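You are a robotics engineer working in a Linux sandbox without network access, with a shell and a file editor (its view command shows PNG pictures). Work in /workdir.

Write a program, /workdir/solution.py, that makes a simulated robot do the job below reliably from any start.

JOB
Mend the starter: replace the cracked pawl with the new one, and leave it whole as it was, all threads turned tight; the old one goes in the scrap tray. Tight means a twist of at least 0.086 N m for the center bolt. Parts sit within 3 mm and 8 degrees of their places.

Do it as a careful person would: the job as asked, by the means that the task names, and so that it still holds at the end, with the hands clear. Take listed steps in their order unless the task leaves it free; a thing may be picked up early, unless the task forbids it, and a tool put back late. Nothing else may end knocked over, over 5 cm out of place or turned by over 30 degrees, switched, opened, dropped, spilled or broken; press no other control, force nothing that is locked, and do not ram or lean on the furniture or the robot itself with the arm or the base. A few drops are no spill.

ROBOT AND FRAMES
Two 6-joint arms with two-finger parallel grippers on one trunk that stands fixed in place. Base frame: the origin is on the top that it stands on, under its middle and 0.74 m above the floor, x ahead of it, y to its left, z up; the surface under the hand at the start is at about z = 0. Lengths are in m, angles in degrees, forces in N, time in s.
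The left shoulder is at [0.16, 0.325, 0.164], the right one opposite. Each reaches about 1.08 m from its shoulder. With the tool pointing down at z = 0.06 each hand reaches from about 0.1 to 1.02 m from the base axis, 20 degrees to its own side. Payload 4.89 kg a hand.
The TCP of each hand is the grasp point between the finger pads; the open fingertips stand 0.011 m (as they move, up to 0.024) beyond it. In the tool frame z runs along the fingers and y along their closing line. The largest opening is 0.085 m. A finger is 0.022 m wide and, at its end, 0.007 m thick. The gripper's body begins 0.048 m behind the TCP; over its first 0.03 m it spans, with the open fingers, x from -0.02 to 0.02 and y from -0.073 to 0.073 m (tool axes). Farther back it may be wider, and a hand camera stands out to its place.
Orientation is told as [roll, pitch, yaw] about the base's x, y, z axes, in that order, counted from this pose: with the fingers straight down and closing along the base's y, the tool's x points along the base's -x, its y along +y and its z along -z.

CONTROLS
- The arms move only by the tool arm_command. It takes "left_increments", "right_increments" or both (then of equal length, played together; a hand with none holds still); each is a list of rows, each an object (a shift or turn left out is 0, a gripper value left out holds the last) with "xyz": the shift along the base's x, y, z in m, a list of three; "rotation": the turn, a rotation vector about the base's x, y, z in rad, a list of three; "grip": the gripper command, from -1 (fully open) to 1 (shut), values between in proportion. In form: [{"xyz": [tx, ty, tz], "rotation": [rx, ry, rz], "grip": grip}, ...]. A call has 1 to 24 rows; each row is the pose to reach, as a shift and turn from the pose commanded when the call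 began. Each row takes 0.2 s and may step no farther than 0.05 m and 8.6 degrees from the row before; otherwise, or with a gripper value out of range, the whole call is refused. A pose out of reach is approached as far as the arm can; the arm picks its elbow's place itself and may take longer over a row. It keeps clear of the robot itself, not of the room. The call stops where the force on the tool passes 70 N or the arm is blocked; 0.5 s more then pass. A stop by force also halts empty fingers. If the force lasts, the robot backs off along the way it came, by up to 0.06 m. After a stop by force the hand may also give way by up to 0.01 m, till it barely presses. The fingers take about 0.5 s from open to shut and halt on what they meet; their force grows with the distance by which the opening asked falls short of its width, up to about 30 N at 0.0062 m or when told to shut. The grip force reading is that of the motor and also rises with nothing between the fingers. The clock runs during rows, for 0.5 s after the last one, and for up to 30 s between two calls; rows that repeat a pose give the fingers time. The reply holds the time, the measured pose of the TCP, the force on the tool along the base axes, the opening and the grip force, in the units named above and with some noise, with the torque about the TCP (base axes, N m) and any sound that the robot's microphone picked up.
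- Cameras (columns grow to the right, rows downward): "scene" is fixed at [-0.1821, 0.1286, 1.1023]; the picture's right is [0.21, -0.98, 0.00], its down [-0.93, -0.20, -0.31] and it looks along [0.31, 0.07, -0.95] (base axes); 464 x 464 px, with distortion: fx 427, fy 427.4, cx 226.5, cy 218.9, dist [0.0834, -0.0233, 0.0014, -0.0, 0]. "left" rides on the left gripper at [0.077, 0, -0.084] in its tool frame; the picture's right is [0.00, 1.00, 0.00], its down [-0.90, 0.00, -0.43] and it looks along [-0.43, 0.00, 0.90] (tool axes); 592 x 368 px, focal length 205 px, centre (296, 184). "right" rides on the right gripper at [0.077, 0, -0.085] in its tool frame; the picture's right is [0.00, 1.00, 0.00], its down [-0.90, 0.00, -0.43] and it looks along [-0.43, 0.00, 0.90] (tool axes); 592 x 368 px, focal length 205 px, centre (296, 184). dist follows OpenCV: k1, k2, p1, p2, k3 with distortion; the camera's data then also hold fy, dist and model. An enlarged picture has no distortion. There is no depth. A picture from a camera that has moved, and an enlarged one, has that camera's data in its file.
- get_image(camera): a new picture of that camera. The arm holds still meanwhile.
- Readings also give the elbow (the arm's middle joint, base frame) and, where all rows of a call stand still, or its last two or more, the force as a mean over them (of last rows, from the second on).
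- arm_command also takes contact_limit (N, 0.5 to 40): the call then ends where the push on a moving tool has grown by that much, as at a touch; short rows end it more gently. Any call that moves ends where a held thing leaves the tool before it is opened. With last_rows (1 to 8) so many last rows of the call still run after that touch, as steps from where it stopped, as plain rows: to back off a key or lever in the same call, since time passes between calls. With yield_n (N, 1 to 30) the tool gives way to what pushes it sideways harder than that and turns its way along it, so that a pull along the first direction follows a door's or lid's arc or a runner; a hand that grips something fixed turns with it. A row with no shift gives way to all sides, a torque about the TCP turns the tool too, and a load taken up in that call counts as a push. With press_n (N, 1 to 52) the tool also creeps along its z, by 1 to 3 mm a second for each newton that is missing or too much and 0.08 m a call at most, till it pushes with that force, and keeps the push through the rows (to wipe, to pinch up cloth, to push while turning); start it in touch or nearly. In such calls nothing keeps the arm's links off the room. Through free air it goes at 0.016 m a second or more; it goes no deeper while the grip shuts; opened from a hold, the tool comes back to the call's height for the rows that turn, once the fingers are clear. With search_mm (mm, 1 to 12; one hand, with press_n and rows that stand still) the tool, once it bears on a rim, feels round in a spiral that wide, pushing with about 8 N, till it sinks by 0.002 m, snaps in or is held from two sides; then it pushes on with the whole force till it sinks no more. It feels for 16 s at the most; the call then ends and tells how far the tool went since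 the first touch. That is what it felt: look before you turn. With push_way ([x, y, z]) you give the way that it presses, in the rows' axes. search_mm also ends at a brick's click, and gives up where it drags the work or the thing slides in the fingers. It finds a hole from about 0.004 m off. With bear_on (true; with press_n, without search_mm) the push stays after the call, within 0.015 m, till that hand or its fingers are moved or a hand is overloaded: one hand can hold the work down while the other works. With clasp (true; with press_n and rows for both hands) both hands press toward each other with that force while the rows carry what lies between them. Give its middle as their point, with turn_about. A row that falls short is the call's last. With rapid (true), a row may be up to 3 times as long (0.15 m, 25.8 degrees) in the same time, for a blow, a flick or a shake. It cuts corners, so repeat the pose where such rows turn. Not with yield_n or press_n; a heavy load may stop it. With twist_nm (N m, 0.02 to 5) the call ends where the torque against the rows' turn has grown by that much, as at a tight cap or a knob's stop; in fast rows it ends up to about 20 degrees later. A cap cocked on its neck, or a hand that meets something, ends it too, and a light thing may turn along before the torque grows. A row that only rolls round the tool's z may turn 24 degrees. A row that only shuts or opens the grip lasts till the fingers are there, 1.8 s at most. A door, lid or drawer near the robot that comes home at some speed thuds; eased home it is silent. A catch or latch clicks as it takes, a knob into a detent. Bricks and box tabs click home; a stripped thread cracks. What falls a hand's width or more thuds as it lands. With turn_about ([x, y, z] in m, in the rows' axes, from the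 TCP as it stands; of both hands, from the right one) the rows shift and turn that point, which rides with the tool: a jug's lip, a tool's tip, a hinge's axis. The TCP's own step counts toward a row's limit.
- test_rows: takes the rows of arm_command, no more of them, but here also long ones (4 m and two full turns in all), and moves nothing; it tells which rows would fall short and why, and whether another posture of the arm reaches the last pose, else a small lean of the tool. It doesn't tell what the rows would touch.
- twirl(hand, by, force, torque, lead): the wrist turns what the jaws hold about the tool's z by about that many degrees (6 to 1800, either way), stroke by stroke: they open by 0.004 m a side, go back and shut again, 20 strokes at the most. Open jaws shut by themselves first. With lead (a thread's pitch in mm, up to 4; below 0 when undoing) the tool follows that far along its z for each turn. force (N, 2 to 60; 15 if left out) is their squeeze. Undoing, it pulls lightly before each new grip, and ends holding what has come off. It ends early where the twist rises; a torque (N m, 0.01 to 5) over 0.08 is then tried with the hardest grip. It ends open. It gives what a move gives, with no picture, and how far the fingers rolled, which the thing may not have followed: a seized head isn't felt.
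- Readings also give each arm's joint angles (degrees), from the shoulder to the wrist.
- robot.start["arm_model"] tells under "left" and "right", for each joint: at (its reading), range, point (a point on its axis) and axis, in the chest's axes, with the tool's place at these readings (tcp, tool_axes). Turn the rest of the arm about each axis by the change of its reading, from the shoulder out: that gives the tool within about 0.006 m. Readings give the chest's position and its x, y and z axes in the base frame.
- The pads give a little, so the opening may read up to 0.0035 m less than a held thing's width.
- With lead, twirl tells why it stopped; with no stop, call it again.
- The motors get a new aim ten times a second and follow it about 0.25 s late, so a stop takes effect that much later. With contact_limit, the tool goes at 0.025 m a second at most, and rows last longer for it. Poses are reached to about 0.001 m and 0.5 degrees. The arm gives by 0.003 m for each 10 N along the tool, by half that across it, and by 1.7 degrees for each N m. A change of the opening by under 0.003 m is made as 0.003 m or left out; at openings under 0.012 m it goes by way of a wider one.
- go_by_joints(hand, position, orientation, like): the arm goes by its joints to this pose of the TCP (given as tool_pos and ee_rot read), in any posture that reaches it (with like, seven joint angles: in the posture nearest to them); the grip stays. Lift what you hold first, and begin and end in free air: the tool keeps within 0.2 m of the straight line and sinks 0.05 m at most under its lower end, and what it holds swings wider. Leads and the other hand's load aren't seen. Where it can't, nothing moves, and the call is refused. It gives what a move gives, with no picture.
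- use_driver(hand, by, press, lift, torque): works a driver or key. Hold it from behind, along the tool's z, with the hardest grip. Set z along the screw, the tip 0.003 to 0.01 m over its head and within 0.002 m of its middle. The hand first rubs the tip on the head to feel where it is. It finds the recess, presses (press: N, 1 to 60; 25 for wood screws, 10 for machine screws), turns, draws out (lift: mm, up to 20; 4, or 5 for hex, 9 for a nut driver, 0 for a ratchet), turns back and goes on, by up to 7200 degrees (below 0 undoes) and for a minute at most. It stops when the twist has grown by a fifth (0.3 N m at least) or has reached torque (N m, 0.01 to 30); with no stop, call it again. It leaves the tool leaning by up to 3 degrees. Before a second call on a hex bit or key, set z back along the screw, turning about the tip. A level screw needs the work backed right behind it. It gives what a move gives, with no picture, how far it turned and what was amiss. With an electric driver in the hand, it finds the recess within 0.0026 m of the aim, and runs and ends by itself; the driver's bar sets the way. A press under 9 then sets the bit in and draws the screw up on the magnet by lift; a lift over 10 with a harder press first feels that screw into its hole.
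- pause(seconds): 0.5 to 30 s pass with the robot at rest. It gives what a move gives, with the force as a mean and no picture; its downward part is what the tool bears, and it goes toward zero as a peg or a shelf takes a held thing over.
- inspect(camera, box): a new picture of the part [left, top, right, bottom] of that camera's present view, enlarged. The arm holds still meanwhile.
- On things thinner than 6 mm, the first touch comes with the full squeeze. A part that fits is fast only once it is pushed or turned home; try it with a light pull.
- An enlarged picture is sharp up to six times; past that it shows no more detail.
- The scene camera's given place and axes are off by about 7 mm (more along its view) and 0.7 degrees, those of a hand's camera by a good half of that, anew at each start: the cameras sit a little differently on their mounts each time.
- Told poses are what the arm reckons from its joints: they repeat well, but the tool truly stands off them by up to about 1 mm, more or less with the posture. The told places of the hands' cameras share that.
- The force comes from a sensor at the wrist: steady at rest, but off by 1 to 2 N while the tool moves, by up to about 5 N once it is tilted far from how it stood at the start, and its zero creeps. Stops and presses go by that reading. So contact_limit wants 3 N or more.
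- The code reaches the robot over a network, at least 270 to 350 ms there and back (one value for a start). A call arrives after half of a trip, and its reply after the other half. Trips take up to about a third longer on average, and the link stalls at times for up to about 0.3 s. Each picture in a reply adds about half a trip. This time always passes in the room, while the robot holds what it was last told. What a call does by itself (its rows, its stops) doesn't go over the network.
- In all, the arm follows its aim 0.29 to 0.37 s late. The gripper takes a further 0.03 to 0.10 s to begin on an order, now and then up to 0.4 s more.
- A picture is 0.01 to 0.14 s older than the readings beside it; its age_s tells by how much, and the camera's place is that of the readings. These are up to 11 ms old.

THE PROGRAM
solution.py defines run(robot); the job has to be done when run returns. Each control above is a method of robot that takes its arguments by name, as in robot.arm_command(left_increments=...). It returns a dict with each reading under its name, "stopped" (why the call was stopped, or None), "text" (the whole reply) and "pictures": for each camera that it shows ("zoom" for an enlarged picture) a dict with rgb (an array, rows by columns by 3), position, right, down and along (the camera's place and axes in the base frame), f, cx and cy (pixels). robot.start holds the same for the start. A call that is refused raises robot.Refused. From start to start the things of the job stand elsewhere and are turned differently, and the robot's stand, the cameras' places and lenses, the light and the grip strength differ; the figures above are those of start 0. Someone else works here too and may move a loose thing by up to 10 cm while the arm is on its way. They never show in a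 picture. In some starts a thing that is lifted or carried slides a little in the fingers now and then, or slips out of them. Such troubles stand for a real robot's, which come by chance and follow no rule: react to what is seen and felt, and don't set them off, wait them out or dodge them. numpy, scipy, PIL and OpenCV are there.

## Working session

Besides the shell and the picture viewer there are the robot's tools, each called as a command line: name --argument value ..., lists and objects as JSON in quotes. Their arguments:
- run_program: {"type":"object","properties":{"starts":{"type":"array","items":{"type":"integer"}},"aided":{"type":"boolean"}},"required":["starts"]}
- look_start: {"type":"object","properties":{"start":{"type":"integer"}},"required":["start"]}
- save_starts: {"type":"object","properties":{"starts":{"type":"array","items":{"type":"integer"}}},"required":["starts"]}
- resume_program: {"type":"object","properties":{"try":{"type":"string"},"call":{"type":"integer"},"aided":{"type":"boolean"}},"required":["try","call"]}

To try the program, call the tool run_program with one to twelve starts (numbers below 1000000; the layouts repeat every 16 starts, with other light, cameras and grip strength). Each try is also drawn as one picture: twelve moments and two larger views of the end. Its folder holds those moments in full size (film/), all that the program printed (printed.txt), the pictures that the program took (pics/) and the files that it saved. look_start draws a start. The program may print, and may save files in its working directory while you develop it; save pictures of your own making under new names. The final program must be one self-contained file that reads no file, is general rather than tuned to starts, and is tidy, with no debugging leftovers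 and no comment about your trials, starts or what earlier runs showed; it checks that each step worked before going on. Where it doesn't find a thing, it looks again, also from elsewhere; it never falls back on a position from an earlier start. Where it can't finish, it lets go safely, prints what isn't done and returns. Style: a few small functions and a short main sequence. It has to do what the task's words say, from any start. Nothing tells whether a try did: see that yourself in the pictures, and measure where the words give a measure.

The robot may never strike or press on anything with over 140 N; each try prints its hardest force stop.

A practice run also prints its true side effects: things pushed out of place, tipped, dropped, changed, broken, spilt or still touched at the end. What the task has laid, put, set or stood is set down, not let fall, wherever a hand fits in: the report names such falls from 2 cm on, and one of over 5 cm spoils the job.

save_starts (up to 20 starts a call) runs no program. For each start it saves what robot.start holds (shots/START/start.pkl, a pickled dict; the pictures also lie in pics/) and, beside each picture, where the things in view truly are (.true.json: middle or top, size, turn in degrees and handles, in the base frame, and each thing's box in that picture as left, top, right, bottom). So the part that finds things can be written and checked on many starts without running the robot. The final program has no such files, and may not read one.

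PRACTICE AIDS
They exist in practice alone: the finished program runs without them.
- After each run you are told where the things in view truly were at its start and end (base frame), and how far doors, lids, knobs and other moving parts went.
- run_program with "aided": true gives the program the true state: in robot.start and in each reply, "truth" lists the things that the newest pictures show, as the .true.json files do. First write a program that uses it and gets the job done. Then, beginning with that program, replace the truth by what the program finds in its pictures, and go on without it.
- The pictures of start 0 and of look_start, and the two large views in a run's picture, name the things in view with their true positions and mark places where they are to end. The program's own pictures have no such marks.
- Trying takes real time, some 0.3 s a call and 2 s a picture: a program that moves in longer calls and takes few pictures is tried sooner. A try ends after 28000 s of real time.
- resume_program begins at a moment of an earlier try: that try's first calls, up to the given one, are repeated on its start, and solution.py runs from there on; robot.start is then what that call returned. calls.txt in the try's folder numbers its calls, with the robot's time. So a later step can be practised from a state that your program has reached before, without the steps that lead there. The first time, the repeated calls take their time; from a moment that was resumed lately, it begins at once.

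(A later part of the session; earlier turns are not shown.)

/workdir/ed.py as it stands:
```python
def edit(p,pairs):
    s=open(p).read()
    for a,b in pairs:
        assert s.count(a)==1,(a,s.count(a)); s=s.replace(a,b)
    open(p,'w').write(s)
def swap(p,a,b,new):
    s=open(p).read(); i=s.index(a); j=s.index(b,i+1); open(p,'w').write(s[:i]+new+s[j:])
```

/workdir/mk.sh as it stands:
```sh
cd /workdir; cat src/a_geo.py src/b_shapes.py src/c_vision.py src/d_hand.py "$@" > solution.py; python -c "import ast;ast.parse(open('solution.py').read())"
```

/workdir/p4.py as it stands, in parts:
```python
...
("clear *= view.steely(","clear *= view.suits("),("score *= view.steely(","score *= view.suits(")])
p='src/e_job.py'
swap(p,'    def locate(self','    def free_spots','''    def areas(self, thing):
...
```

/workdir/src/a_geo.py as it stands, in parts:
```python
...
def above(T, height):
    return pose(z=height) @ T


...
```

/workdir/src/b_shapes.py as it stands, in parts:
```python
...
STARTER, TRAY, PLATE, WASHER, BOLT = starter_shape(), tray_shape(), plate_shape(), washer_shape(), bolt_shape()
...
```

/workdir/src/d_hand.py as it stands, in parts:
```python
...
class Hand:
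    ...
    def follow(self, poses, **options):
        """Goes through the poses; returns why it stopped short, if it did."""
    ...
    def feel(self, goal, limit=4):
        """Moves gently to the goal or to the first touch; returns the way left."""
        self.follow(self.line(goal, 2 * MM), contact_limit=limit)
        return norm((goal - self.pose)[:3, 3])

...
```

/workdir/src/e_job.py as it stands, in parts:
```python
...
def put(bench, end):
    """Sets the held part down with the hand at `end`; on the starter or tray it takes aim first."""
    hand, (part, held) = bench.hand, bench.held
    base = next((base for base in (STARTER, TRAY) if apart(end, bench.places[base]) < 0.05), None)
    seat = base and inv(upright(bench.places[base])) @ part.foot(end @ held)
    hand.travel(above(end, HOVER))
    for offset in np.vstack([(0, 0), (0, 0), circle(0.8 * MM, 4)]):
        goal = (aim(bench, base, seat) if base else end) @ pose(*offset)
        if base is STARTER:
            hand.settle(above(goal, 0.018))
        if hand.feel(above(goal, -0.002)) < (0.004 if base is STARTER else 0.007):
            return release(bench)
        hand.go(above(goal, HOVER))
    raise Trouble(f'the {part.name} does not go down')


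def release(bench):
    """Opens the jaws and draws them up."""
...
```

```bash
cd /workdir; for k in 8 40 33 42 47 45 2; do echo $k $(cat runs/034_start$k/ins.txt); done; grep -a SEARCH runs/034_start40/log.txt | head -4 | cut -c1-420; grep -a -h 'jaws 2[89]\|jaws 30' runs/034_start{7,44,55}/log.txt | cut -c1-60 | tr '\n' ' '; grep -a -B3 -A1 '70 N' runs/034_start8/log.txt | cut -c1-200
```

```text
8 0:2 0.5:17>-0(19s) 1:15>-0(5s) 1.5:14>-0(19s) 0:15>-0(4s) 0.5:0 1:15>0(19s) 1.5:16>0(6s) 0:1 0.5:1 1:14>1(5s) 1.5:17>1(19s) 0:15>1(19s) 0.5:1 1:16>1(19s) 1.5:17>14(3s)>1(19s) 0:1 0.5:16>1(19s) 1:16>1(2s) 1.5:16>1(19s) 0:7>2(18s) 0.5:1 1:16>2(19s) 1.5:17>2(5s) 0:2
40 0:16>-0(19s) 0.5:15>0(4s) 1:15>0(19s) 1.5:15>1(18s) 0:1 0.5:2 1:2 1.5:17>2(5s) 0:2 0.5:8>1(18s) 1:2 1.5:2 0:2 0.5:2 1:17>2(3s) 1.5:17>1(5s) 0:2 0.5:2 1:8>2(18s) 1.5:16>2(19s) 0:7>2(18s) 0.5:2 1:17>2(4s) 1.5:17>2(19s) 0:8>2(18s) 0.5:17>2(19s)
33 0:2 0.5:16>-0(18s) 1:15>-0(5s) 1.5:15>0(18s) 0:16>-0(4s) 0.5:1 1:16>0(4s) 1.5:16>0(5s) 0:1 0.5:15>1(18s) 1:15>1(18s) 1.5:16>1(18s) 0:15>1(18s) 0.5:2 1:16>2(18s)!b68,w68 1.5:17>1(5s) 0:2 0.5:16>2(18s) 1:1 1.5:16>2(18s) 0:1 0.5:8>2(18s) 1:16>1(18s) 1.5:17>2(5s) 0:2 0.5:2
42 0:15>-0(19s) 0.5:15>-0(6s) 1:15>-0(4s) 1.5:0 0:15>-0(19s) 0.5:0 1:15>0(19s) 1.5:16>-0(6s) 0:2 0.5:1 1:16>0(19s) 1.5:15>0(19s) 0:1 0.5:1 1:15>1(19s) 1.5:16>1(5s) 0:1 0.5:15>1(4s) 1:16>1(19s) 1.5:16>1(4s) 0:16>1(19s) 0.5:7>1(18s) 1:16>1(4s) 1.5:16>1(19s) 0:16>1(19s)
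47 0:2 0.5:2 1:1 1.5:17>1(4s) 0:1 0.5:1 1:16>-1(19s) 1.5:15>-1(5s) 0:15>-0(5s) 0.5:15>-1(6s) 1:14>-0(19s) 1.5:15>0(4s) 0:15>0(19s) 0.5:0 1:16>0(5s) 1.5:16>1(5s) 0:1 0.5:1 1:1 1.5:16>1(4s) 0:1 0.5:1 1:16>1(4s) 1.5:16>1(4s) 0:7>1(18s) 0.5:16>1(19s) 1:1 1.5:16>1(5s) 0:16>1(19s) 0.5:8>1(18s)!b61,w54
45 0:16>-0(18s) 0.5:16>0(4s) 1:15>0(4s) 1.5:15>0(18s) 0:1 0.5:16>1(4s) 1:15>1(19s) 1.5:16>1(5s) 0:15>1(18s) 0.5:15>1(18s) 1:16>1(4s) 1.5:1 0:2 0.5:16>1(18s) 1:17>1(4s) 1.5:17>2(4s) 0:2 0.5:16>1(18s) 1:16>2(18s) 1.5:15>1(18s) 0:2 0.5:8>2(18s) 1:16>2(18s) 1.5:17>2(5s) 0:2
2 0:2 0.5:1 1:2 1.5:1 0:1 0.5:7>-1(18s) 1:15>-1(5s) 1.5:15>-0(5s) 0:15>0(6s) 0.5:15>-0(4s) 1:14>0(18s) 1.5:14>0(18s) 0:15>0(4s) 0.5:1!b61,w54
[143 386] SEARCH [-0.1, -0.9, -2.0, 0.8, 0.0, 0.0] [-4.0, -1.1, 4.7] clock: 386.4|left_tool_pos: [0.27, 0.8598, 0.3298]|left_ee_rot: [0.0, -0.1, 90.1]|left_force: [0.1, -0.7, -0.1]|left_mean force: [-0.24, -0.7, 0.08]|left_torque: [0.12, 0.0, -0.01]|left_gripper_width: 0.0853|left_grip_force: 0.0|left_joint angles: [-80.4, -3.2, 0.0, 95.6, 92.5, 90.0, 9.7]|left_elbow
[155 406] SEARCH [0.2, -0.2, -1.8, 0.2, 0.0, 0.0] [0.1, -0.1, 0.4] clock: 405.5|left_tool_pos: [0.27, 0.8598, 0.3298]|left_ee_rot: [0.0, -0.1, 90.1]|left_force: [-0.2, -0.9, 0.0]|left_mean force: [-0.18, -0.78, 0.0]|left_torque: [0.14, -0.04, -0.01]|left_gripper_width: 0.0853|left_grip_force: 0.0|left_joint angles: [-80.4, -3.2, 0.0, 95.6, 92.5, 90.0, 9.7]|left_elb
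[167 439] SEARCH [0.3, -0.1, -1.6, -1.1, 0.4, -0.2] [4.4, 1.0, 6.4] clock: 438.8|left_tool_pos: [0.27, 0.8598, 0.3298]|left_ee_rot: [0.0, -0.1, 90.1]|left_force: [-0.2, -0.8, -0.2]|left_mean force: [-0.14, -0.83, -0.05]|left_torque: [0.13, -0.03, -0.01]|left_gripper_width: 0.0853|left_grip_force: 0.1|left_joint angles: [-80.4, -3.2, 0.0, 95.6, 92.5, 90.0, 9.7]|left_
[177 470] SEARCH [2.2, -0.7, -1.2, -0.6, -0.1, 0.2] [2.9, -4.6, 7.3] clock: 469.6|left_tool_pos: [0.27, 0.8598, 0.3299]|left_ee_rot: [0.0, -0.1, 90.1]|left_force: [0.0, -0.8, 0.0]|left_mean force: [-0.19, -0.72, -0.05]|left_torque: [0.12, -0.02, -0.01]|left_gripper_width: 0.0853|left_grip_force: 0.0|left_joint angles: [-80.4, -3.2, 0.0, 95.6, 92.5, 90.0, 9.7]|left_el
[137 372] jaws 30.1 gf 34.8  [284 594] jaws 30.1 gf 36.1  [295 616] jaws 30.1 gf 35.2  [306 634] jaws 30.1 gf 35.2  [137 357] jaws 30.0 gf 32.8  [304 580] jaws 29.6 gf 34.7  [315 601] jaws 29.6 gf 33.8  [326 618] jaws 29.6 gf 33.1  [137 362] jaws 30.0 gf 26.1  [313 612] jaws 30.0 gf 26.7  [324 632] jaws 30.0 gf 26.7  [335 650] jaws 30.0 gf 26.3  [332 755] best_fit v42 friction plate 0.95 [143.5, 5.6, 57.7, 42.1, 1.1, 0.4] | plate [144, 6, 64] y-64 t0; 
[334 758]    stop: stopped in row 4 (right hand): the force on the tool changed by as much as was asked; the commanded pose now lies on the row's lin
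[334 758] feel left 16.8 at [146.3, 7.5, 79.9, -167.5, 0.2, -0.4] F [0.1, -0.4, 0.1] 
[335 762]    stop: stopped in row 5 (right hand): the force on the tool passed its limit at 70 N (the readings are from after the stop); the commande
[335 762] SEARCH [1.5, 0.7, 11.9, 0.0, 0.2, -0.4] [0.2, 0.2, -0.5] clock: 761.5|left_tool_pos: [0.2699, 0.8602, 0.3298]|left_ee_rot: [-0.1, 0.0, 90.0]|left_force: [-0.5, -0.2, 0.2]|left_mean force: [-
--
[368 841] best_fit v48 friction plate 0.95 [136.6, 4.1, 57.6, 44.4, 1.1, 0.4] | plate [137, 4, 64] y-61 t1; 
[370 844]    stop: stopped in row 5 (right hand): the force on the tool changed by as much as was asked; the commanded pose now lies on the row's lin
[370 844] feel left 15.7 at [137.6, 3.8, 78.7, -165.3, 0.1, 0.0] F [0.2, -0.6, -0.7] 
[371 847]    stop: stopped in row 5 (right hand): the force on the tool passed its limit at 70 N (the readings are from after the stop); the commande
[371 847] SEARCH [1.1, -0.4, -1.0, -0.1, 0.1, 0.1] [-0.2, -0.4, 1.0] clock: 846.8|left_tool_pos: [0.2699, 0.8602, 0.3298]|left_ee_rot: [-0.1, 0.0, 90.0]|left_force: [-0.4, 0.3, -0.4]|left_mean force: 
```

```bash
cd /workdir; python - <<'EOF'
from ed import *
edit('src/e_job.py',[("""        if hand.feel(above(goal, -0.002)) < (0.004 if base is STARTER else 0.007):
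            return release(bench)
""","""        if hand.feel(above(goal, -0.002)) > 0.004 and base is STARTER and part is PLATE:
            hand.follow([hand.aim] * 5, press_n=8, search_mm=2)     # feels for the post
        if (hand.pose - goal)[2, 3] < (0.002 if base is STARTER else 0.005):
            return release(bench)
""")])
EOF
sed -n 1,345p src/e_job.py
```

```text
# ---------------------------------------------------------------- finding things

FLAT = (1.5 * MM, 1.5 * MM, 0.2 * MM, 4, 0.3, 0.3)      # how far a first guess may be off
LEANING = (3 * MM, 3 * MM, 5 * MM, 8, 10, 10)
PATIENCE = 2000     # after so many seconds no wide search is begun


def lies_flat(thing, T):
    return tilt_of(T) < 3 and thing.foot(T)[2, 3] < 0.003


def sits(part, T, seat):
    return tilt_of(T) < 5 and norm((part.foot(T) - seat)[:3, 3]) < 0.002


class Bench:
    """Where the things are, and which hand works among them; the other one is parked."""

    def __init__(self, robot):
        self.robot, self.places, self.held, self.mishaps = robot, {}, None, 0
        self.hand, self.idle = (Hand(robot, name, self.places) for name in ('left', 'right'))
        self.surveys = []               # the pictures of each look over the whole bench

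    def use(self, hand):
        if hand is self.idle:
            self.hand.park()
            self.hand, self.idle = self.idle, self.hand
        if hand.mount is CAMERA:
            hand.travel(hand.lookout)
            hand.calibrate()

    def either_hand(self):
        for hand in (self.hand, self.idle):
            self.use(hand)
            yield hand

    def survey(self, things):
        """Looks over the whole bench and notes roughly where these things are."""
        for hand in sorted((self.hand, self.idle), key=lambda hand: -hand.side * hand.pose[1, 3]):
            hand.park()
        views = [View(self.robot.inspect(camera='scene', box=[0, 0, 464, 464])['pictures']['zoom'])]
        across = spot(views, STARTER)[1, 3] * self.hand.side < 0
        self.use(self.hand if across else self.idle)
        self.hand.jaws(0)
        for turn in (0, 90, 180):
            self.hand.travel(self.hand.lookout @ pose(yaw=turn * self.hand.side))
            views.append(self.hand.look(self.hand.pose[:3, 3] * (1, 1, 0), 1))
        self.surveys.append(views)
        for thing in things:
            self.note(thing, spot(views, thing) @ pose(yaw=yaw_of(self.places.get(thing, pose()))))

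    def strays(self):
        """Where the bench was bare at the first survey and is not at the last, though nothing is known there."""
        spots, patch = grid((0.1, 0, 0), 0.35, 0.004), at(np.vstack([circle(radius, 8) for radius in (2, 5, 8)]), 4)
        first, last = (np.max([view.share('bare', spots, patch) for view in self.surveys[i]], 0) for i in (0, -1))
        change, found = (first - last) * (abs(spots[:, 0] - 0.1) < 0.25), []
        for thing, T in self.places.items():
            change[thing.distance(T, spots + (0, 0, 0.006)) < 0.004] = 0
        while len(found) < 5 and change.max() > 0.2:
            found.append(pose(*spots[change.argmax()]))
            change[norm(spots - spots[change.argmax()], axis=1) < 0.04] = 0
        return found

    def load(self, thing):
        """The parts that lie on a thing."""
        T, radius = self.places.get(thing), {STARTER: 0.075, TRAY: 0.06, PLATE: 0.012}.get(thing, 0)
        return [part for part, P in self.others(thing)
                if T is not None and part.grips and apart(P, T) < radius and P[2, 3] > T[2, 3] + 0.007]

    def note(self, thing, T):
        for part in self.load(thing):
            self.places[part] = T @ inv(self.places[thing]) @ self.places[part]
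        self.places[thing] = T

    def others(self, thing):
        return [item for item in self.places.items() if item[0] is not thing]

    def accept(self, thing, views, poses, least, *slacks):
        """Notes the pose that fits the pictures, if one does; a later slack has to give a clearly better fit."""
        fits = [best_fit(views, thing, poses, slack, self.others(thing)) for slack in slacks]
        score, T = fits[np.argmax([score - 0.04 * i for i, (score, _) in enumerate(fits)])]
        if score > least:
            self.note(thing, T)
        return score > least

    def see(self, thing, view=None):
        """Measures where exactly a thing is that should be in view; tells whether it is there."""
        T = self.places[thing]
        view = view or self.hand.look(T[:3, 3], max(thing.radius + 0.012, 0.035))
        turns = {PLATE: [0], WASHER: [0], BOLT: range(-30, 30, 5)}.get(thing, range(-10, 11, 2))
        rests = [pose(yaw=turn) @ pose(*-T[:3, 3]) @ T for turn in turns]
        found = search(view, thing, rests, grid(T[:3, 3], 0.006, MM), MM, self.others(thing))
        return self.accept(thing, [view], [T] + found[:2], 0.75, (MM, MM, 0.2 * MM, 2, 0.3, 0.3))

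    def guesses(self, thing, view, centre, half):
        """The likeliest poses of a thing within `half` of the centre, going by one picture."""
        places = grid(centre[:3, 3] * (1, 1, 0), half, 1.5 * MM)
        rests = thing.rests or [pose(yaw=yaw_of(self.places[thing]) + turn) for turn in range(-60, 60, 2)]
        if thing.grips:
            for base, level in ((TRAY, 0.004), (STARTER, 0.026)):
                gap = base.distance(self.places[base], places + (0, 0, 0.002))
                places = np.vstack([places[gap > 0], places[gap < thing.radius / 2] + (0, 0, level)])
            for other, place in self.others(thing):
                if thing is not PLATE and other not in ON_PLATE:
                    places = places[other.distance(place, places + (0, 0, 0.007)) > 0.002]
        return search(view, thing, rests, places, 1.5 * MM)[:8] if len(places) else []

    def reachable(self, goals, start, widths=(0.085,), part=None, sweep=0):
        """Those poses, the easiest first, that the working hand can get to without meeting a thing."""
        shapes = [fingers_shape(width) for width in widths]
        points = np.vstack([points for fingers in shapes for points in (fingers.points[::3], fingers.corners)])
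        balls = np.vstack([np.c_[points, np.full(len(points), MM)], HAND_BALLS[2:], WRIST_BALL])
        free = (T for T in self.hand.ranked(goals, start, sweep)
                if all((other.distance(place, apply(T, balls[:, :3])) > balls[:, 3]).all()
                       for other, place in self.others(part)))
        return (T for T in itertools.islice(free, 8) if self.hand.route(T, sweep) is not None)

    def stand_over(self, place, away_from):
        """Brings a hand to where it looks down on the place from a new side; tells whether one gets there."""
        stations = [pose(*place[:2, 3]) @ T for T in turned([pose(0.035, 0, 0.125)], 30)]
        stations = [T for T in stations if all(apart(T, former) > 0.04 for former in away_from)] or stations
        for hand in self.either_hand():
            for station in self.reachable(stations, hand.pose):
                hand.jaws(0.085)
                hand.travel(station)
                return True
        return False

    def seek(self, thing, centre, half):
        """Looks for a thing within `half` of the centre: from three sides, unless it is large and lies flat."""
        stations, views = [], []
        if thing in ON_PLATE:
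            found = [self.places[PLATE] @ ON_PLATE[thing] @ pose(yaw=yaw) for yaw in range(0, 60, 10)]
        else:
            found = [self.places[thing]]
        while len(views) < 3 and self.stand_over(centre, stations):
            stations.append(self.hand.pose)
            views.append(self.hand.look(centre[:3, 3] * (1, 1, 0), thing.radius + half))
            likely = self.guesses(thing, views[-1], centre, half)
            found += likely
            if likely and thing not in ON_PLATE and self.accept(thing, views[-1:], likely, 0.88, FLAT):
                if lies_flat(thing, self.places[thing]):
                    return True
        return len(views) > 1 and self.accept(thing, views, found, 0.8, FLAT, LEANING)

    def areas(self, thing):
        """Where to look for a thing, and how widely; the whole round twice, with a new survey between."""
        for _ in range(2):
            believed = self.places.get(thing, self.places.get(PLATE))
            yield believed, 0.05
            if self.hand.reply['clock'] > PATIENCE:
                return
            yield from ((stray, 0.03) for stray in self.strays())
            yield from ((self.places[STARTER], 0.07), (believed, 0.11))
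            self.survey([thing] if thing in LOOKS else [])

    def locate(self, thing):
        """Finds a thing and returns its pose."""
        if thing in self.load(STARTER):
            self.locate(STARTER)
            if self.see(thing):
                return self.places[thing]
        for centre, half in self.areas(thing):
            if self.seek(thing, centre, half) and (half < 0.1 or self.seek(thing, self.places[thing], 0.02)):
                return self.places[thing]
        raise Trouble(f'the {thing.name} is not to be found')

    def free_spots(self, part):
        """Places with bare bench to set the part down, turned anew: near it, towards the bench's middle."""
        spots, T = grid((0.1, 0, 0), 0.3, 0.015), self.places[part]
        patch = at(np.vstack([circle(radius) for radius in range(6, 46, 6)]), 0)
        free = np.max([view.share('bare', spots, patch) for view in self.surveys[-1]], 0) > 0.96
        for stray in self.strays():
            free &= norm(spots - stray[:3, 3], axis=1) > 0.075
        for other, place in self.others(part):
            if other not in self.load(part):
                free &= other.distance(place, spots) > 0.06
        spots = sorted(spots[free], key=lambda spot: norm(spot - (0.18, 0, 0)) + 0.8 * norm(spot - T[:3, 3]))
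        return [pose(*spot, yaw_of(T) + turn) for spot in spots[:60:2] for turn in range(45, 316, 30)]


# ---------------------------------------------------------------- handling parts

HOVER = 0.022       # how far above a grip the hand stops to take a close look
PLAY = 0.012        # how much wider than a part the jaws open
SQUEEZE = {PLATE: 0.023}    # a full grip on the plate's hub that cannot close on the washer above it
TIP = 58            # a part that lies on its side falls onto its face when set down at this slant
SLANTED = pose(yaw=90) @ pose(0.0035, 0, 0.0062, pitch=-35) @ pose(z=0.024)     # a grip that rights a lying bolt


def ways_to_move(bench, part, spots, tip, anyhow):
    """Pairs of the working hand's poses for taking the part and for setting it on one of the spots."""
    T, foot = bench.places[part], part.foot(bench.places[part])
    proper, askew = ([foot @ grip for grip in grips] for grips in (part.grips, turned(part.grips[:1], 15)))
    if part is BOLT and tip and tilt_of(T) < 140:
        proper = [foot @ SLANTED]
    elif tilt_of(T) > LEAN:
        proper = [S for S in proper if abs(S[:3, 1] @ T[:3, 2]) < 0.25 and (not tip or S[:3, 0] @ T[:3, 2] < 0.3)]
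    near, widths = bench.hand.pose @ pose(yaw=50 * bench.mishaps), [part.width + PLAY, part.width]
    starts = (bench.reachable(askew, near, widths + [0.025, 0.01], part) if anyhow
              else bench.reachable(proper, near, widths, part))
    for start in starts:
        grip = inv(foot) @ start
        if tip:
            grip = upright(grip) @ pose(pitch=TIP)
            corners = apply(grip @ inv(start) @ T, part.corners)
            lowest = corners[corners[:, 2] < corners[:, 2].min() + 0.0025]
            grip = pose(*-lowest[:, :2].mean(0), 0.003 - lowest[:, 2].min()) @ grip
        for end in itertools.islice(bench.reachable([spot @ grip for spot in spots], start, widths, part), 1):
            yield start, end


def plan(bench, part, spots, tip=False, anyhow=False):
    """The roomier of the first two ways in which a hand can move the part to one of the spots, or None."""
    for hand in bench.either_hand():
        ways = list(itertools.islice(ways_to_move(bench, part, spots, tip, anyhow), 2))
        if ways:
            return min(ways, key=lambda way: round(sum(hand.crowding(hand.config(T)) for T in way)))


def line_up_stack(hand, goal):
    """Pinches plate, washer and bolt from one stand and crosswise onto one axis; tells whether all were felt."""
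    wide, felt = hand.width, True
    for turn in (np.copysign(90, -hand.config(goal)[3]), 0):
        hand.go(above(goal @ pose(yaw=turn), HOVER))
        for height, width in ((0, 0.03), (0.0097, 0.021), (0.019, 0.0135)):
            if hand.feel(above(goal @ pose(yaw=turn), height)) > 0.003:
                return False
            felt &= abs(hand.jaws(0) - width) < 0.003
            hand.jaws(width + PLAY)
        hand.jaws(wide)
    return felt


def pick(bench, part, start):
    """Takes the part with the hand at about `start`, after a close look unless it has tumbled."""
    hand, grip = bench.hand, inv(part.foot(bench.places[part])) @ start
    hand.jaws(part.width + PLAY)
    hand.travel(above(start, HOVER))
    if tilt_of(bench.places[part]) < 5 and not bench.see(part):
        raise Trouble(f'the {part.name} is not where it was')
    T = bench.places[part]
    goal, askew = part.foot(T) @ grip, not any(np.allclose(grip, proper, atol=0.01) for proper in part.grips)
    if part is PLATE and lies_flat(part, T) and len(bench.load(part)) == 2 and not line_up_stack(hand, goal):
        raise Trouble('the washer or the bolt is not on the plate')
    hand.go(above(goal, 0.014))
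    least = 0.008 if askew else part.width - 0.003
    if hand.feel(goal) > 0.003 or not least < hand.jaws(SQUEEZE.get(part, 0)) < part.width + 0.003:
        raise Trouble(f'the {part.name} is not in the jaws')
    hand.held_width, bench.held = hand.width, (part, inv(goal) @ T)
    if hand.feel(above(goal, HOVER), limit=12) > 0.008:
        hand.feel(goal)
        release(bench)
        raise Trouble(f'the {part.name} does not come up')


def aim(bench, base, seat):
    """Looks at the base and the held part; returns the hand's pose that brings the part to the seat."""
    hand, (part, held) = bench.hand, bench.held
    bench.note(part, hand.pose @ held)
    if not bench.see(base):
        raise Trouble(f'the {base.name} is not where it was')
    bench.note(part, hand.pose @ held)
    if bench.see(part):
        bench.held = part, inv(hand.pose) @ bench.places[part]
    return upright(bench.places[base]) @ seat @ inv(part.foot(bench.places[part])) @ upright(hand.pose)


def put(bench, end):
    """Sets the held part down with the hand at `end`; on the starter or tray it takes aim first."""
    hand, (part, held) = bench.hand, bench.held
    base = next((base for base in (STARTER, TRAY) if apart(end, bench.places[base]) < 0.05), None)
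    seat = base and inv(upright(bench.places[base])) @ part.foot(end @ held)
    hand.travel(above(end, HOVER))
    for offset in np.vstack([(0, 0), (0, 0), circle(0.8 * MM, 4)]):
        goal = (aim(bench, base, seat) if base else end) @ pose(*offset)
        if base is STARTER:
            hand.settle(above(goal, 0.018))
        if hand.feel(above(goal, -0.002)) > 0.004 and base is STARTER and part is PLATE:
            hand.follow([hand.aim] * 5, press_n=8, search_mm=2)     # feels for the post
        if (hand.pose - goal)[2, 3] < (0.002 if base is STARTER else 0.005):
            return release(bench)
        hand.go(above(goal, HOVER))
    raise Trouble(f'the {part.name} does not go down')


def release(bench):
    """Opens the jaws and draws them up."""
    hand = bench.hand
    if bench.held:
        bench.note(bench.held[0], hand.pose @ bench.held[1])
    bench.held = None
    hand.jaws(hand.width + PLAY)
    hand.go(above(hand.pose, HOVER if tilt_of(hand.pose) < 10 else 0.07))


def let_go(bench):
    """After a mishap: sets down whatever is still in the jaws, and looks the bench over."""
    hand = bench.hand
    bench.mishaps += 1
    with contextlib.suppress(Trouble):
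        hand.note(bench.robot.pause(seconds=1))
        if hand.held_width:
            part, held = bench.held
            bench.note(part, hand.pose @ held)
            grip = inv(part.foot(bench.places[part])) @ upright(hand.pose)
            ends = [spot @ grip for spot in bench.free_spots(part)]
            for end in itertools.islice(bench.reachable(ends, hand.pose, [hand.width], part), 1):
                hand.travel(above(end, 0.005))
    if hand.held_width or hand.shut and hand.width > 0.005:
        hand.feel(above(hand.pose, 0.02 - hand.pose[2, 3]))
    release(bench)
    hand.rise(CLEAR_Z)
    bench.survey([])


def bring(bench, part, base, seats, is_there):
    """Brings the part to a seat on the base; by way of the bench if it must be set right or handed over."""
    if base:
        bench.locate(base)
    bench.locate(part)
    for _ in range(8):
        if is_there(bench.places[part]):
            return
        T, way = bench.places[part], None
        spots = [bench.places[base] @ seat for seat in seats] if base else bench.free_spots(part)
        if base in (TRAY, None) or tilt_of(T) < 3 and part not in bench.load(STARTER):
            way = plan(bench, part, spots)
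        elif tilt_of(T) > LEAN:
            way = plan(bench, part, spots if part is BOLT and tilt_of(T) < 140 else bench.free_spots(part), tip=True)
        way = way or plan(bench, part, bench.free_spots(part))
        way = way or part not in ON_PLATE and plan(bench, part, bench.free_spots(part), anyhow=True)
        if not way:
            raise Trouble(f'no hand can take the {part.name}')
        pick(bench, part, way[0])
        put(bench, way[1])
        if tilt_of(bench.places[part]) > 5 or not bench.see(part):
            bench.locate(part)
    raise Trouble(f'the {part.name} does not get to its place')


# ---------------------------------------------------------------- the bolt

TIGHT = 0.12        # N m, with a margin
```

```bash
cd /workdir; sh mk.sh src/e_job.py; rm -rf src_v4; cp -r src src_v4; wc -l solution.py; awk 'length>120' solution.py
```

```text
1173 solution.py
```

run_program --starts '[64,65,66,67,68,69,70,72,74,76,78,79]'

```text
start 64: the program ran to its end; ended at 1740 s after 1130 calls; force stops 0; side effects: none; picture: runs/035_start64/film.png
truly, at the start (base frame, m): recoil starter middle [0.184, 0.173, 0.027], turned -90.0 degrees; new pawl middle [0.146, 0.001, 0.006], turned 19.0 degrees; starter pawl middle [0.193, 0.179, 0.032], turned 90.0 degrees; friction plate middle [0.168, 0.173, 0.044], turned -90.0 degrees; spacer washer middle [0.168, 0.173, 0.054], turned -90.0 degrees; center bolt middle [0.168, 0.173, 0.053], turned -90.0 degrees; cracked pawl middle [0.142, 0.167, 0.032], turned -90.0 degrees; scrap top [0.051, -0.122, 0.004], turned 2.0 degrees; recoil starter leaflet middle [0.499, 0.115, 0.133], turned -81.0 degrees
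truly, at the end (base frame, m): recoil starter middle [0.183, 0.171, 0.027], turned -89.0 degrees; new pawl middle [0.141, 0.165, 0.032], turned -88.0 degrees; starter pawl middle [0.192, 0.178, 0.032], turned 92.0 degrees; friction plate middle [0.25, 0.044, 0.006], turned -179.0 degrees; spacer washer middle [0.25, 0.043, 0.015], turned -148.0 degrees; center bolt middle [0.126, 0.157, 0.036], turned -166.0 degrees; cracked pawl middle [0.05, -0.103, 0.01], turned 13.0 degrees; scrap top [0.051, -0.122, 0.004], turned 2.0 degrees
While trying to put the friction plate, washer and bolt back: the stack came apart.
While trying to put the friction plate, washer and bolt back: no hand can take the center bolt.
While trying to put the friction plate, washer and bolt back: no hand can take the center bolt.
While trying to put the friction plate, washer and bolt back: no hand can take the center bolt.
While trying to put the friction plate, washer and bolt back: no hand can take the center bolt.
While trying to put the friction plate, washer and bolt back: no hand can take the center bolt.
Not done: put the friction plate, washer and bolt back; tighten the center bolt.

start 65: the program ran to its end; ended at 955 s after 486 calls; force stops 0; side effects: none; picture: runs/035_start65/film.png
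truly, at the start (base frame, m): recoil starter middle [0.16, 0.223, 0.027], turned -66.0 degrees; new pawl middle [-0.001, -0.098, 0.006], turned 67.0 degrees; starter pawl middle [0.166, 0.232, 0.032], turned 114.0 degrees; friction plate middle [0.145, 0.216, 0.044], turned -66.0 degrees; spacer washer middle [0.145, 0.216, 0.054], turned -66.0 degrees; center bolt middle [0.145, 0.216, 0.053], turned -66.0 degrees; cracked pawl middle [0.124, 0.201, 0.032], turned -66.0 degrees; scrap top [0.135, -0.22, 0.004], turned -90.0 degrees; recoil starter leaflet middle [0.451, 0.035, 0.133], turned -83.0 degrees; scrap tray middle [0.135, -0.22, 0.015], turned -90.0 degrees
truly, at the end (base frame, m): recoil starter middle [0.158, 0.223, 0.027], turned -66.0 degrees; new pawl middle [0.122, 0.2, 0.032], turned -66.0 degrees; starter pawl middle [0.164, 0.232, 0.032], turned 114.0 degrees; friction plate middle [0.143, 0.217, 0.044], turned -83.0 degrees; spacer washer middle [0.143, 0.216, 0.054], turned -83.0 degrees; center bolt middle [0.143, 0.216, 0.053], turned 68.0 degrees; cracked pawl middle [0.136, -0.196, 0.01], turned -139.0 degrees; scrap top [0.135, -0.22, 0.004], turned -90.0 degrees
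The starter is mended.

start 66: the program ran to its end; ended at 1094 s after 568 calls; force stops 0; side effects: none; picture: runs/035_start66/film.png
truly, at the start (base frame, m): recoil starter middle [0.036, -0.176, 0.027], turned 99.0 degrees; new pawl middle [0.134, 0.11, 0.006], turned -21.0 degrees; starter pawl middle [0.028, -0.183, 0.032], turned -81.0 degrees; friction plate middle [0.052, -0.173, 0.044], turned 99.0 degrees; spacer washer middle [0.052, -0.173, 0.054], turned 99.0 degrees; center bolt middle [0.052, -0.173, 0.053], turned 99.0 degrees; cracked pawl middle [0.077, -0.164, 0.032], turned 99.0 degrees; scrap top [0.015, 0.22, 0.004], turned 90.0 degrees
truly, at the end (base frame, m): recoil starter middle [0.038, -0.171, 0.027], turned 87.0 degrees; new pawl middle [0.08, -0.167, 0.032], turned 88.0 degrees; starter pawl middle [0.028, -0.176, 0.032], turned -93.0 degrees; friction plate middle [0.055, -0.172, 0.044], turned -13.0 degrees; spacer washer middle [0.055, -0.172, 0.054], turned -15.0 degrees; center bolt middle [0.054, -0.172, 0.053], turned 98.0 degrees; cracked pawl middle [0.014, 0.193, 0.01], turned 161.0 degrees; scrap top [0.015, 0.22, 0.004], turned 90.0 degrees
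While trying to set the friction plate aside with its washer and bolt: a part slipped out of the fingers.
The starter is mended.

start 67: the program ran to its end; ended at 876 s after 401 calls; force stops 0; side effects: none; picture: runs/035_start67/film.png
truly, at the start (base frame, m): recoil starter middle [0.058, -0.179, 0.027], turned 91.0 degrees; new pawl middle [0.116, -0.036, 0.006], turned 61.0 degrees; starter pawl middle [0.049, -0.185, 0.032], turned -89.0 degrees; friction plate middle [0.074, -0.179, 0.044], turned 91.0 degrees; spacer washer middle [0.074, -0.179, 0.054], turned 91.0 degrees; center bolt middle [0.074, -0.179, 0.053], turned 91.0 degrees; cracked pawl middle [0.1, -0.173, 0.032], turned 91.0 degrees; scrap top [0.015, 0.17, 0.004], turned 90.0 degrees
truly, at the end (base frame, m): recoil starter middle [0.06, -0.181, 0.027], turned 90.0 degrees; new pawl middle [0.102, -0.175, 0.032], turned 90.0 degrees; starter pawl middle [0.051, -0.186, 0.032], turned -90.0 degrees; friction plate middle [0.076, -0.181, 0.044], turned 16.0 degrees; spacer washer middle [0.076, -0.181, 0.054], turned 12.0 degrees; center bolt middle [0.076, -0.181, 0.053], turned 164.0 degrees; cracked pawl middle [0.013, 0.146, 0.01], turned 41.0 degrees; scrap top [0.015, 0.17, 0.004], turned 90.0 degrees
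The starter is mended.

start 68: the program ran to its end; ended at 996 s after 532 calls; force stops 0; side effects: none; picture: runs/035_start68/film.png
truly, at the start (base frame, m): recoil starter middle [0.174, 0.141, 0.027], turned -108.0 degrees; new pawl middle [0.106, -0.059, 0.006], turned -10.0 degrees; starter pawl middle [0.185, 0.143, 0.032], turned 72.0 degrees; friction plate middle [0.159, 0.146, 0.044], turned -108.0 degrees; spacer washer middle [0.159, 0.146, 0.054], turned -108.0 degrees; center bolt middle [0.159, 0.146, 0.053], turned -108.0 degrees; cracked pawl middle [0.132, 0.148, 0.032], turned -108.0 degrees; recoil starter leaflet middle [0.445, 0.171, 0.133], turned -89.0 degrees; scrap tray middle [0.135, -0.22, 0.015], turned -90.0 degrees
truly, at the end (base frame, m): recoil starter middle [0.174, 0.139, 0.027], turned -108.0 degrees; new pawl middle [0.132, 0.146, 0.032], turned -108.0 degrees; starter pawl middle [0.184, 0.141, 0.032], turned 73.0 degrees; friction plate middle [0.158, 0.143, 0.044], turned -140.0 degrees; spacer washer middle [0.158, 0.143, 0.054], turned -142.0 degrees; center bolt middle [0.158, 0.144, 0.053], turned -20.0 degrees
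The starter is mended.

start 69: the program ran to its end; ended at 959 s after 485 calls; force stops 0; side effects: none; picture: runs/035_start69/film.png
truly, at the start (base frame, m): recoil starter middle [0.068, 0.161, 0.027], turned -104.0 degrees; new pawl middle [0.02, -0.143, 0.006], turned 173.0 degrees; starter pawl middle [0.078, 0.164, 0.032], turned 76.0 degrees; friction plate middle [0.052, 0.165, 0.044], turned -104.0 degrees; spacer washer middle [0.052, 0.165, 0.054], turned -104.0 degrees; center bolt middle [0.052, 0.165, 0.053], turned -104.0 degrees; cracked pawl middle [0.025, 0.165, 0.032], turned -104.0 degrees; scrap top [0.135, -0.22, 0.004], turned -90.0 degrees; recoil starter leaflet middle [0.395, 0.01, 0.133], turned -107.0 degrees
truly, at the end (base frame, m): recoil starter middle [0.068, 0.161, 0.027], turned -103.0 degrees; new pawl middle [0.025, 0.165, 0.032], turned -104.0 degrees; starter pawl middle [0.078, 0.164, 0.032], turned 77.0 degrees; friction plate middle [0.052, 0.164, 0.044], turned -132.0 degrees; spacer washer middle [0.052, 0.165, 0.054], turned -133.0 degrees; center bolt middle [0.052, 0.164, 0.053], turned 0.0 degrees; cracked pawl middle [0.136, -0.196, 0.01], turned -139.0 degrees; scrap top [0.135, -0.22, 0.004], turned -90.0 degrees
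The starter is mended.

start 70: the program ran to its end; ended at 858 s after 388 calls; force stops 0; side effects: none; picture: runs/035_start70/film.png
truly, at the start (base frame, m): recoil starter middle [0.13, -0.175, 0.027], turned 102.0 degrees; new pawl middle [0.09, -0.043, 0.006], turned -98.0 degrees; starter pawl middle [0.122, -0.183, 0.032], turned -78.0 degrees; friction plate middle [0.146, -0.172, 0.044], turned 102.0 degrees; spacer washer middle [0.146, -0.172, 0.054], turned 102.0 degrees; center bolt middle [0.146, -0.172, 0.053], turned 102.0 degrees; cracked pawl middle [0.17, -0.161, 0.032], turned 102.0 degrees; scrap top [0.015, 0.17, 0.004], turned 90.0 degrees
truly, at the end (base frame, m): recoil starter middle [0.132, -0.176, 0.027], turned 102.0 degrees; new pawl middle [0.172, -0.162, 0.032], turned 102.0 degrees; starter pawl middle [0.124, -0.183, 0.032], turned -78.0 degrees; friction plate middle [0.148, -0.173, 0.044], turned 38.0 degrees; spacer washer middle [0.148, -0.173, 0.054], turned 37.0 degrees; center bolt middle [0.148, -0.172, 0.053], turned 177.0 degrees; cracked pawl middle [0.014, 0.146, 0.01], turned 42.0 degrees; scrap top [0.015, 0.17, 0.004], turned 90.0 degrees
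The starter is mended.

start 72: the program ran to its end; ended at 886 s after 402 calls; force stops 0; side effects: none; picture: runs/035_start72/film.png
truly, at the start (base frame, m): recoil starter middle [0.173, 0.022, 0.027], turned -84.0 degrees; new pawl middle [0.136, -0.173, 0.006], turned -123.0 degrees; starter pawl middle [0.182, 0.029, 0.032], turned 96.0 degrees; friction plate middle [0.157, 0.021, 0.044], turned -84.0 degrees; spacer washer middle [0.157, 0.021, 0.054], turned -84.0 degrees; center bolt middle [0.157, 0.021, 0.053], turned -84.0 degrees; cracked pawl middle [0.132, 0.013, 0.032], turned -84.0 degrees; scrap top [0.009, -0.192, 0.004], turned -89.0 degrees; recoil starter leaflet middle [0.432, 0.106, 0.133], turned -88.0 degrees
truly, at the end (base frame, m): recoil starter middle [0.172, 0.022, 0.027], turned -83.0 degrees; new pawl middle [0.131, 0.011, 0.032], turned -81.0 degrees; starter pawl middle [0.18, 0.028, 0.032], turned 97.0 degrees; friction plate middle [0.156, 0.019, 0.044], turned -69.0 degrees; spacer washer middle [0.156, 0.019, 0.054], turned -71.0 degrees; center bolt middle [0.155, 0.019, 0.053], turned 97.0 degrees; cracked pawl middle [0.01, -0.168, 0.01], turned -138.0 degrees; scrap top [0.009, -0.192, 0.004], turned -89.0 degrees
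The starter is mended.

start 74: the program ran to its end; ended at 932 s after 436 calls; force stops 0; side effects: none; picture: runs/035_start74/film.png
truly, at the start (base frame, m): recoil starter middle [0.043, 0.2, 0.027], turned -88.0 degrees; new pawl middle [-0.122, 0.089, 0.006], turned 129.0 degrees; friction plate middle [0.026, 0.2, 0.044], turned -88.0 degrees; cracked pawl middle [0.001, 0.193, 0.032], turned -88.0 degrees; scrap top [0.035, -0.17, 0.004], turned -90.0 degrees; recoil starter leaflet middle [0.319, 0.152, 0.133], turned -108.0 degrees; scrap tray middle [0.035, -0.17, 0.015], turned -90.0 degrees; rust loosener spray can middle [0.429, 0.38, 0.661], turned -97.0 degrees; silicone spray can middle [0.429, 0.52, 0.661], turned -86.0 degrees; oil filter middle [0.429, -0.19, 0.601], turned -92.0 degrees
truly, at the end (base frame, m): recoil starter middle [0.042, 0.197, 0.027], turned -91.0 degrees; new pawl middle [0.0, 0.193, 0.032], turned -91.0 degrees; starter pawl middle [0.052, 0.203, 0.032], turned 89.0 degrees; friction plate middle [0.026, 0.198, 0.044], turned -136.0 degrees; spacer washer middle [0.026, 0.198, 0.054], turned -137.0 degrees; center bolt middle [0.026, 0.198, 0.053], turned -38.0 degrees; cracked pawl middle [0.036, -0.143, 0.01], turned -19.0 degrees; scrap top [0.035, -0.17, 0.004], turned -90.0 degrees
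The starter is mended.

start 76: the program ran to its end; ended at 902 s after 422 calls; force stops 0; side effects: none; picture: runs/035_start76/film.png
truly, at the start (base frame, m): recoil starter middle [0.144, -0.146, 0.027], turned 86.0 degrees; new pawl middle [-0.009, -0.152, 0.006], turned 81.0 degrees; starter pawl middle [0.134, -0.151, 0.032], turned -94.0 degrees; friction plate middle [0.16, -0.147, 0.044], turned 86.0 degrees; spacer washer middle [0.16, -0.147, 0.054], turned 86.0 degrees; center bolt middle [0.16, -0.147, 0.053], turned 86.0 degrees; cracked pawl middle [0.187, -0.143, 0.032], turned 86.0 degrees; scrap top [0.015, 0.17, 0.004], turned 90.0 degrees
truly, at the end (base frame, m): recoil starter middle [0.146, -0.144, 0.027], turned 85.0 degrees; new pawl middle [0.188, -0.143, 0.032], turned 86.0 degrees; starter pawl middle [0.136, -0.149, 0.032], turned -95.0 degrees; friction plate middle [0.162, -0.146, 0.044], turned 37.0 degrees; spacer washer middle [0.163, -0.146, 0.054], turned 36.0 degrees; center bolt middle [0.162, -0.146, 0.053], turned 156.0 degrees; cracked pawl middle [0.013, 0.147, 0.01], turned 42.0 degrees; scrap top [0.015, 0.17, 0.004], turned 90.0 degrees
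The starter is mended.

start 78: the program ran to its end; ended at 1109 s after 547 calls; force stops 0; side effects: none; picture: runs/035_start78/film.png
truly, at the start (base frame, m): recoil starter middle [0.022, -0.203, 0.027], turned 89.0 degrees; new pawl middle [0.156, 0.02, 0.006], turned 67.0 degrees; starter pawl middle [0.012, -0.209, 0.032], turned -91.0 degrees; friction plate middle [0.038, -0.204, 0.044], turned 89.0 degrees; spacer washer middle [0.038, -0.204, 0.054], turned 89.0 degrees; center bolt middle [0.038, -0.204, 0.053], turned 89.0 degrees; cracked pawl middle [0.064, -0.198, 0.032], turned 89.0 degrees; scrap top [0.015, 0.17, 0.004], turned 90.0 degrees
truly, at the end (base frame, m): recoil starter middle [0.023, -0.205, 0.027], turned 90.0 degrees; new pawl middle [0.065, -0.2, 0.032], turned 90.0 degrees; starter pawl middle [0.014, -0.211, 0.032], turned -91.0 degrees; friction plate middle [0.039, -0.205, 0.044], turned 43.0 degrees; spacer washer middle [0.039, -0.205, 0.054], turned 42.0 degrees; center bolt middle [0.039, -0.205, 0.053], turned -168.0 degrees; cracked pawl middle [0.013, 0.146, 0.01], turned 41.0 degrees; scrap top [0.015, 0.17, 0.004], turned 90.0 degrees
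While trying to set the new pawl on its pin: the new pawl is not where it was.
The starter is mended.

start 79: the program ran to its end; ended at 961 s after 500 calls; force stops 0; side effects: none; picture: runs/035_start79/film.png
truly, at the start (base frame, m): recoil starter middle [0.155, -0.177, 0.027], turned 142.0 degrees; new pawl middle [-0.008, -0.079, 0.006], turned 147.0 degrees; friction plate middle [0.165, -0.164, 0.044], turned 142.0 degrees; spacer washer middle [0.165, -0.164, 0.054], turned 142.0 degrees; center bolt middle [0.165, -0.164, 0.053], turned 142.0 degrees; cracked pawl middle [0.176, -0.14, 0.032], turned 142.0 degrees; scrap top [0.015, 0.17, 0.004], turned 90.0 degrees
truly, at the end (base frame, m): recoil starter middle [0.154, -0.177, 0.027], turned 139.0 degrees; new pawl middle [0.177, -0.141, 0.032], turned 139.0 degrees; starter pawl middle [0.152, -0.187, 0.032], turned -41.0 degrees; friction plate middle [0.165, -0.164, 0.044], turned 85.0 degrees; spacer washer middle [0.164, -0.164, 0.054], turned 84.0 degrees; center bolt middle [0.164, -0.164, 0.053], turned -151.0 degrees; cracked pawl middle [0.013, 0.146, 0.01], turned 42.0 degrees; scrap top [0.015, 0.17, 0.004], turned 90.0 degrees
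The starter is mended.
```

```bash
cd /workdir; cp solution.py solution_035.py; ls runs/035_start64/pics | wc -l; grep -n -v 'test_rows' runs/035_start64/calls.txt | awk '$2>690 && $2<860' | cut -d: -f2 | tr '\n' ';' ; ls runs/035_start64/pics | grep png | tr '\n' ' ' | cut -c1-900
```

```text
264
365 690.3 s arm_command;367 693.9 s arm_command;368 695.0 s arm_command;369 697.1 s arm_command;370 698.5 s pause;371 698.8 s inspect;372 700.1 s arm_command;373 702.7 s arm_command;374 704.1 s arm_command;375 707.2 s arm_command;377 710.5 s arm_command;378 711.6 s arm_command;379 713.1 s arm_command;380 716.9 s arm_command;381 718.2 s arm_command;382 719.3 s arm_command;383 720.7 s pause;384 721.0 s inspect;385 722.6 s pause;386 723.0 s inspect;387 724.8 s pause;388 725.1 s inspect;390 727.1 s arm_command;392 729.0 s arm_command;393 730.2 s arm_command;394 734.0 s arm_command;395 737.5 s arm_command;396 740.9 s arm_command;397 742.2 s arm_command;398 743.5 s arm_command;399 745.5 s arm_command;400 746.8 s arm_command;401 748.1 s arm_command;402 750.1 s arm_command;403 751.6 s arm_command;404 753.2 s arm_command;405 754.5 s arm_command;406 758.0 s arm_command;407 761.2 s arm_command;408 763.1 s arm_command;409 764.5 s arm_command;410 766.5 s arm_command;411 767.9 s arm_command;412 769.3 s arm_command;413 771.2 s arm_command;414 772.5 s arm_command;415 773.9 s arm_command;416 775.4 s arm_command;418 777.4 s arm_command;420 780.1 s arm_command;421 781.3 s arm_command;422 782.6 s pause;423 783.0 s inspect;424 784.9 s pause;425 785.1 s inspect;427 787.1 s arm_command;429 788.6 s arm_command;430 789.7 s arm_command;431 791.0 s pause;432 791.3 s inspect;434 793.3 s arm_command;436 794.8 s arm_command;437 795.9 s arm_command;438 797.2 s pause;439 797.5 s inspect;441 800.0 s arm_command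;443 803.9 s arm_command;444 805.1 s arm_command;445 806.3 s pause;446 806.7 s inspect;448 809.1 s arm_command;450 813.1 s arm_command;451 814.3 s arm_command;452 815.6 s pause;453 815.9 s inspect;487 839.2 s arm_command;488 842.2 s arm_command;489 843.3 s arm_command;491 848.8 s arm_command;492 849.9 s arm_command;493 851.2 s arm_command;494 852.5 s pause;495 852.9 s inspect;000_left.png 000_right.png 000_scene.png 012_zoom.png 019_zoom.png 026_zoom.png 035_zoom.png 041_zoom.png 050_zoom.png 058_zoom.png 075_zoom.png 096_zoom.png 1001_zoom.png 1008_zoom.png 1048_zoom.png 1056_zoom.png 1063_zoom.png 1072_zoom.png 1078_zoom.png 1084_zoom.png 1089_zoom.png 1096_zoom.png 1098_zoom.png 1100_zoom.png 1136_zoom.png 1138_zoom.png 1145_zoom.png 1152_zoom.png 1154_zoom.png 1164_zoom.png 116_zoom.png 1170_zoom.png 1176_zoom.png 1181_zoom.png 134_zoom.png 136_zoom.png 144_zoom.png 146_zoom.png 157_zoom.png 172_zoom.png 174_zoom.png 182_zoom.png 190_zoom.png 192_zoom.png 204_zoom.png 214_zoom.png 217_zoom.png 222_zoom.png 230_zoom.png 238_zoom.png 249_zoom.png 260_zoom.png 262_zoom.png 275_zoom.png 282_zoom.png 289_zoom.png 291_zoom.png 299_zoom.png 306_zoom.png 317_zoom.png 350_zoom.png 352_zoom.png 359_zoom.png 361_zoom.png 370_zoom.png 376_zoom.png 383_zoom.png 388_zo
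```

```bash
cd /workdir; grep -v 'test_rows' runs/035_start64/calls.txt | awk '$2>590 && $2<690' | sed 's/ s arm_command//' | tr '\n' ';'; python - <<'EOF'
import cv2,numpy as np
from dev import mont
ims=[]
for n in (306,350,359,361,546,):
    pass
import glob,os
ns=sorted(int(os.path.basename(f).split('_')[0]) for f in glob.glob('runs/035_start64/pics/*_zoom.png'))
print([n for n in ns if 300<n<470])
EOF
```

```text
299 590.1;300 592.0;301 593.5;302 594.9;303 596.8;304 598.2;305 599.5;306 600.9;307 602.0;308 604.6;309 605.9;310 609.3;312 612.5;313 613.6;314 614.9 s pause;315 615.2 s inspect;316 616.9 s pause;317 617.3 s inspect;318 618.6;319 621.8;320 623.2;321 624.3;322 625.6 s pause;323 625.9 s inspect;324 627.5 s pause;325 627.8 s inspect;326 630.1 s pause;327 631.2;328 632.4;329 633.5;331 639.5;332 642.0;333 643.1;334 643.4 s inspect;335 645.2;337 650.8;338 652.0;339 653.2 s pause;340 653.6 s inspect;342 659.4;343 663.8;344 664.9;345 666.2 s pause;346 666.5 s inspect;348 670.5;349 671.6;350 672.9 s pause;351 673.2 s inspect;353 675.5;355 681.2;356 682.3;357 683.6 s pause;358 683.9 s inspect;359 686.7 s pause;360 687.0 s inspect;[306, 317, 350, 352, 359, 361, 370, 376, 383, 388, 395, 397, 409, 422, 424, 426, 463, 465]
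```

```bash
cd /workdir; cat > pv.py <<'EOF'
import sys,glob,os,cv2,numpy as np
# pv.py run t0 t1 cols : pictures that the program took between two times
run,t0,t1,cols=sys.argv[1],float(sys.argv[2]),float(sys.argv[3]),int(sys.argv[4])
ts=[float(l.split()[1]) for l in open(f'runs/{run}/calls.txt') if 'inspect' in l]
fs=sorted(glob.glob(f'runs/{run}/pics/*_zoom.png'),key=lambda f:int(os.path.basename(f).split('_')[0]))
ims=[]
for t,f in zip(ts,fs):
    if t0<=t<=t1:
        im=cv2.resize(cv2.imread(f),(500,311)); cv2.putText(im,'%.0f'%t,(5,20),0,0.7,(0,255,0),2); ims.append(im)
while len(ims)%cols: ims.append(0*ims[0])
cv2.imwrite('m.png',np.vstack([np.hstack(ims[i:i+cols]) for i in range(0,len(ims),cols)])); print(len(ts),len(fs))
EOF
python pv.py 035_start64 560 630 3
```

```text
129 129
```

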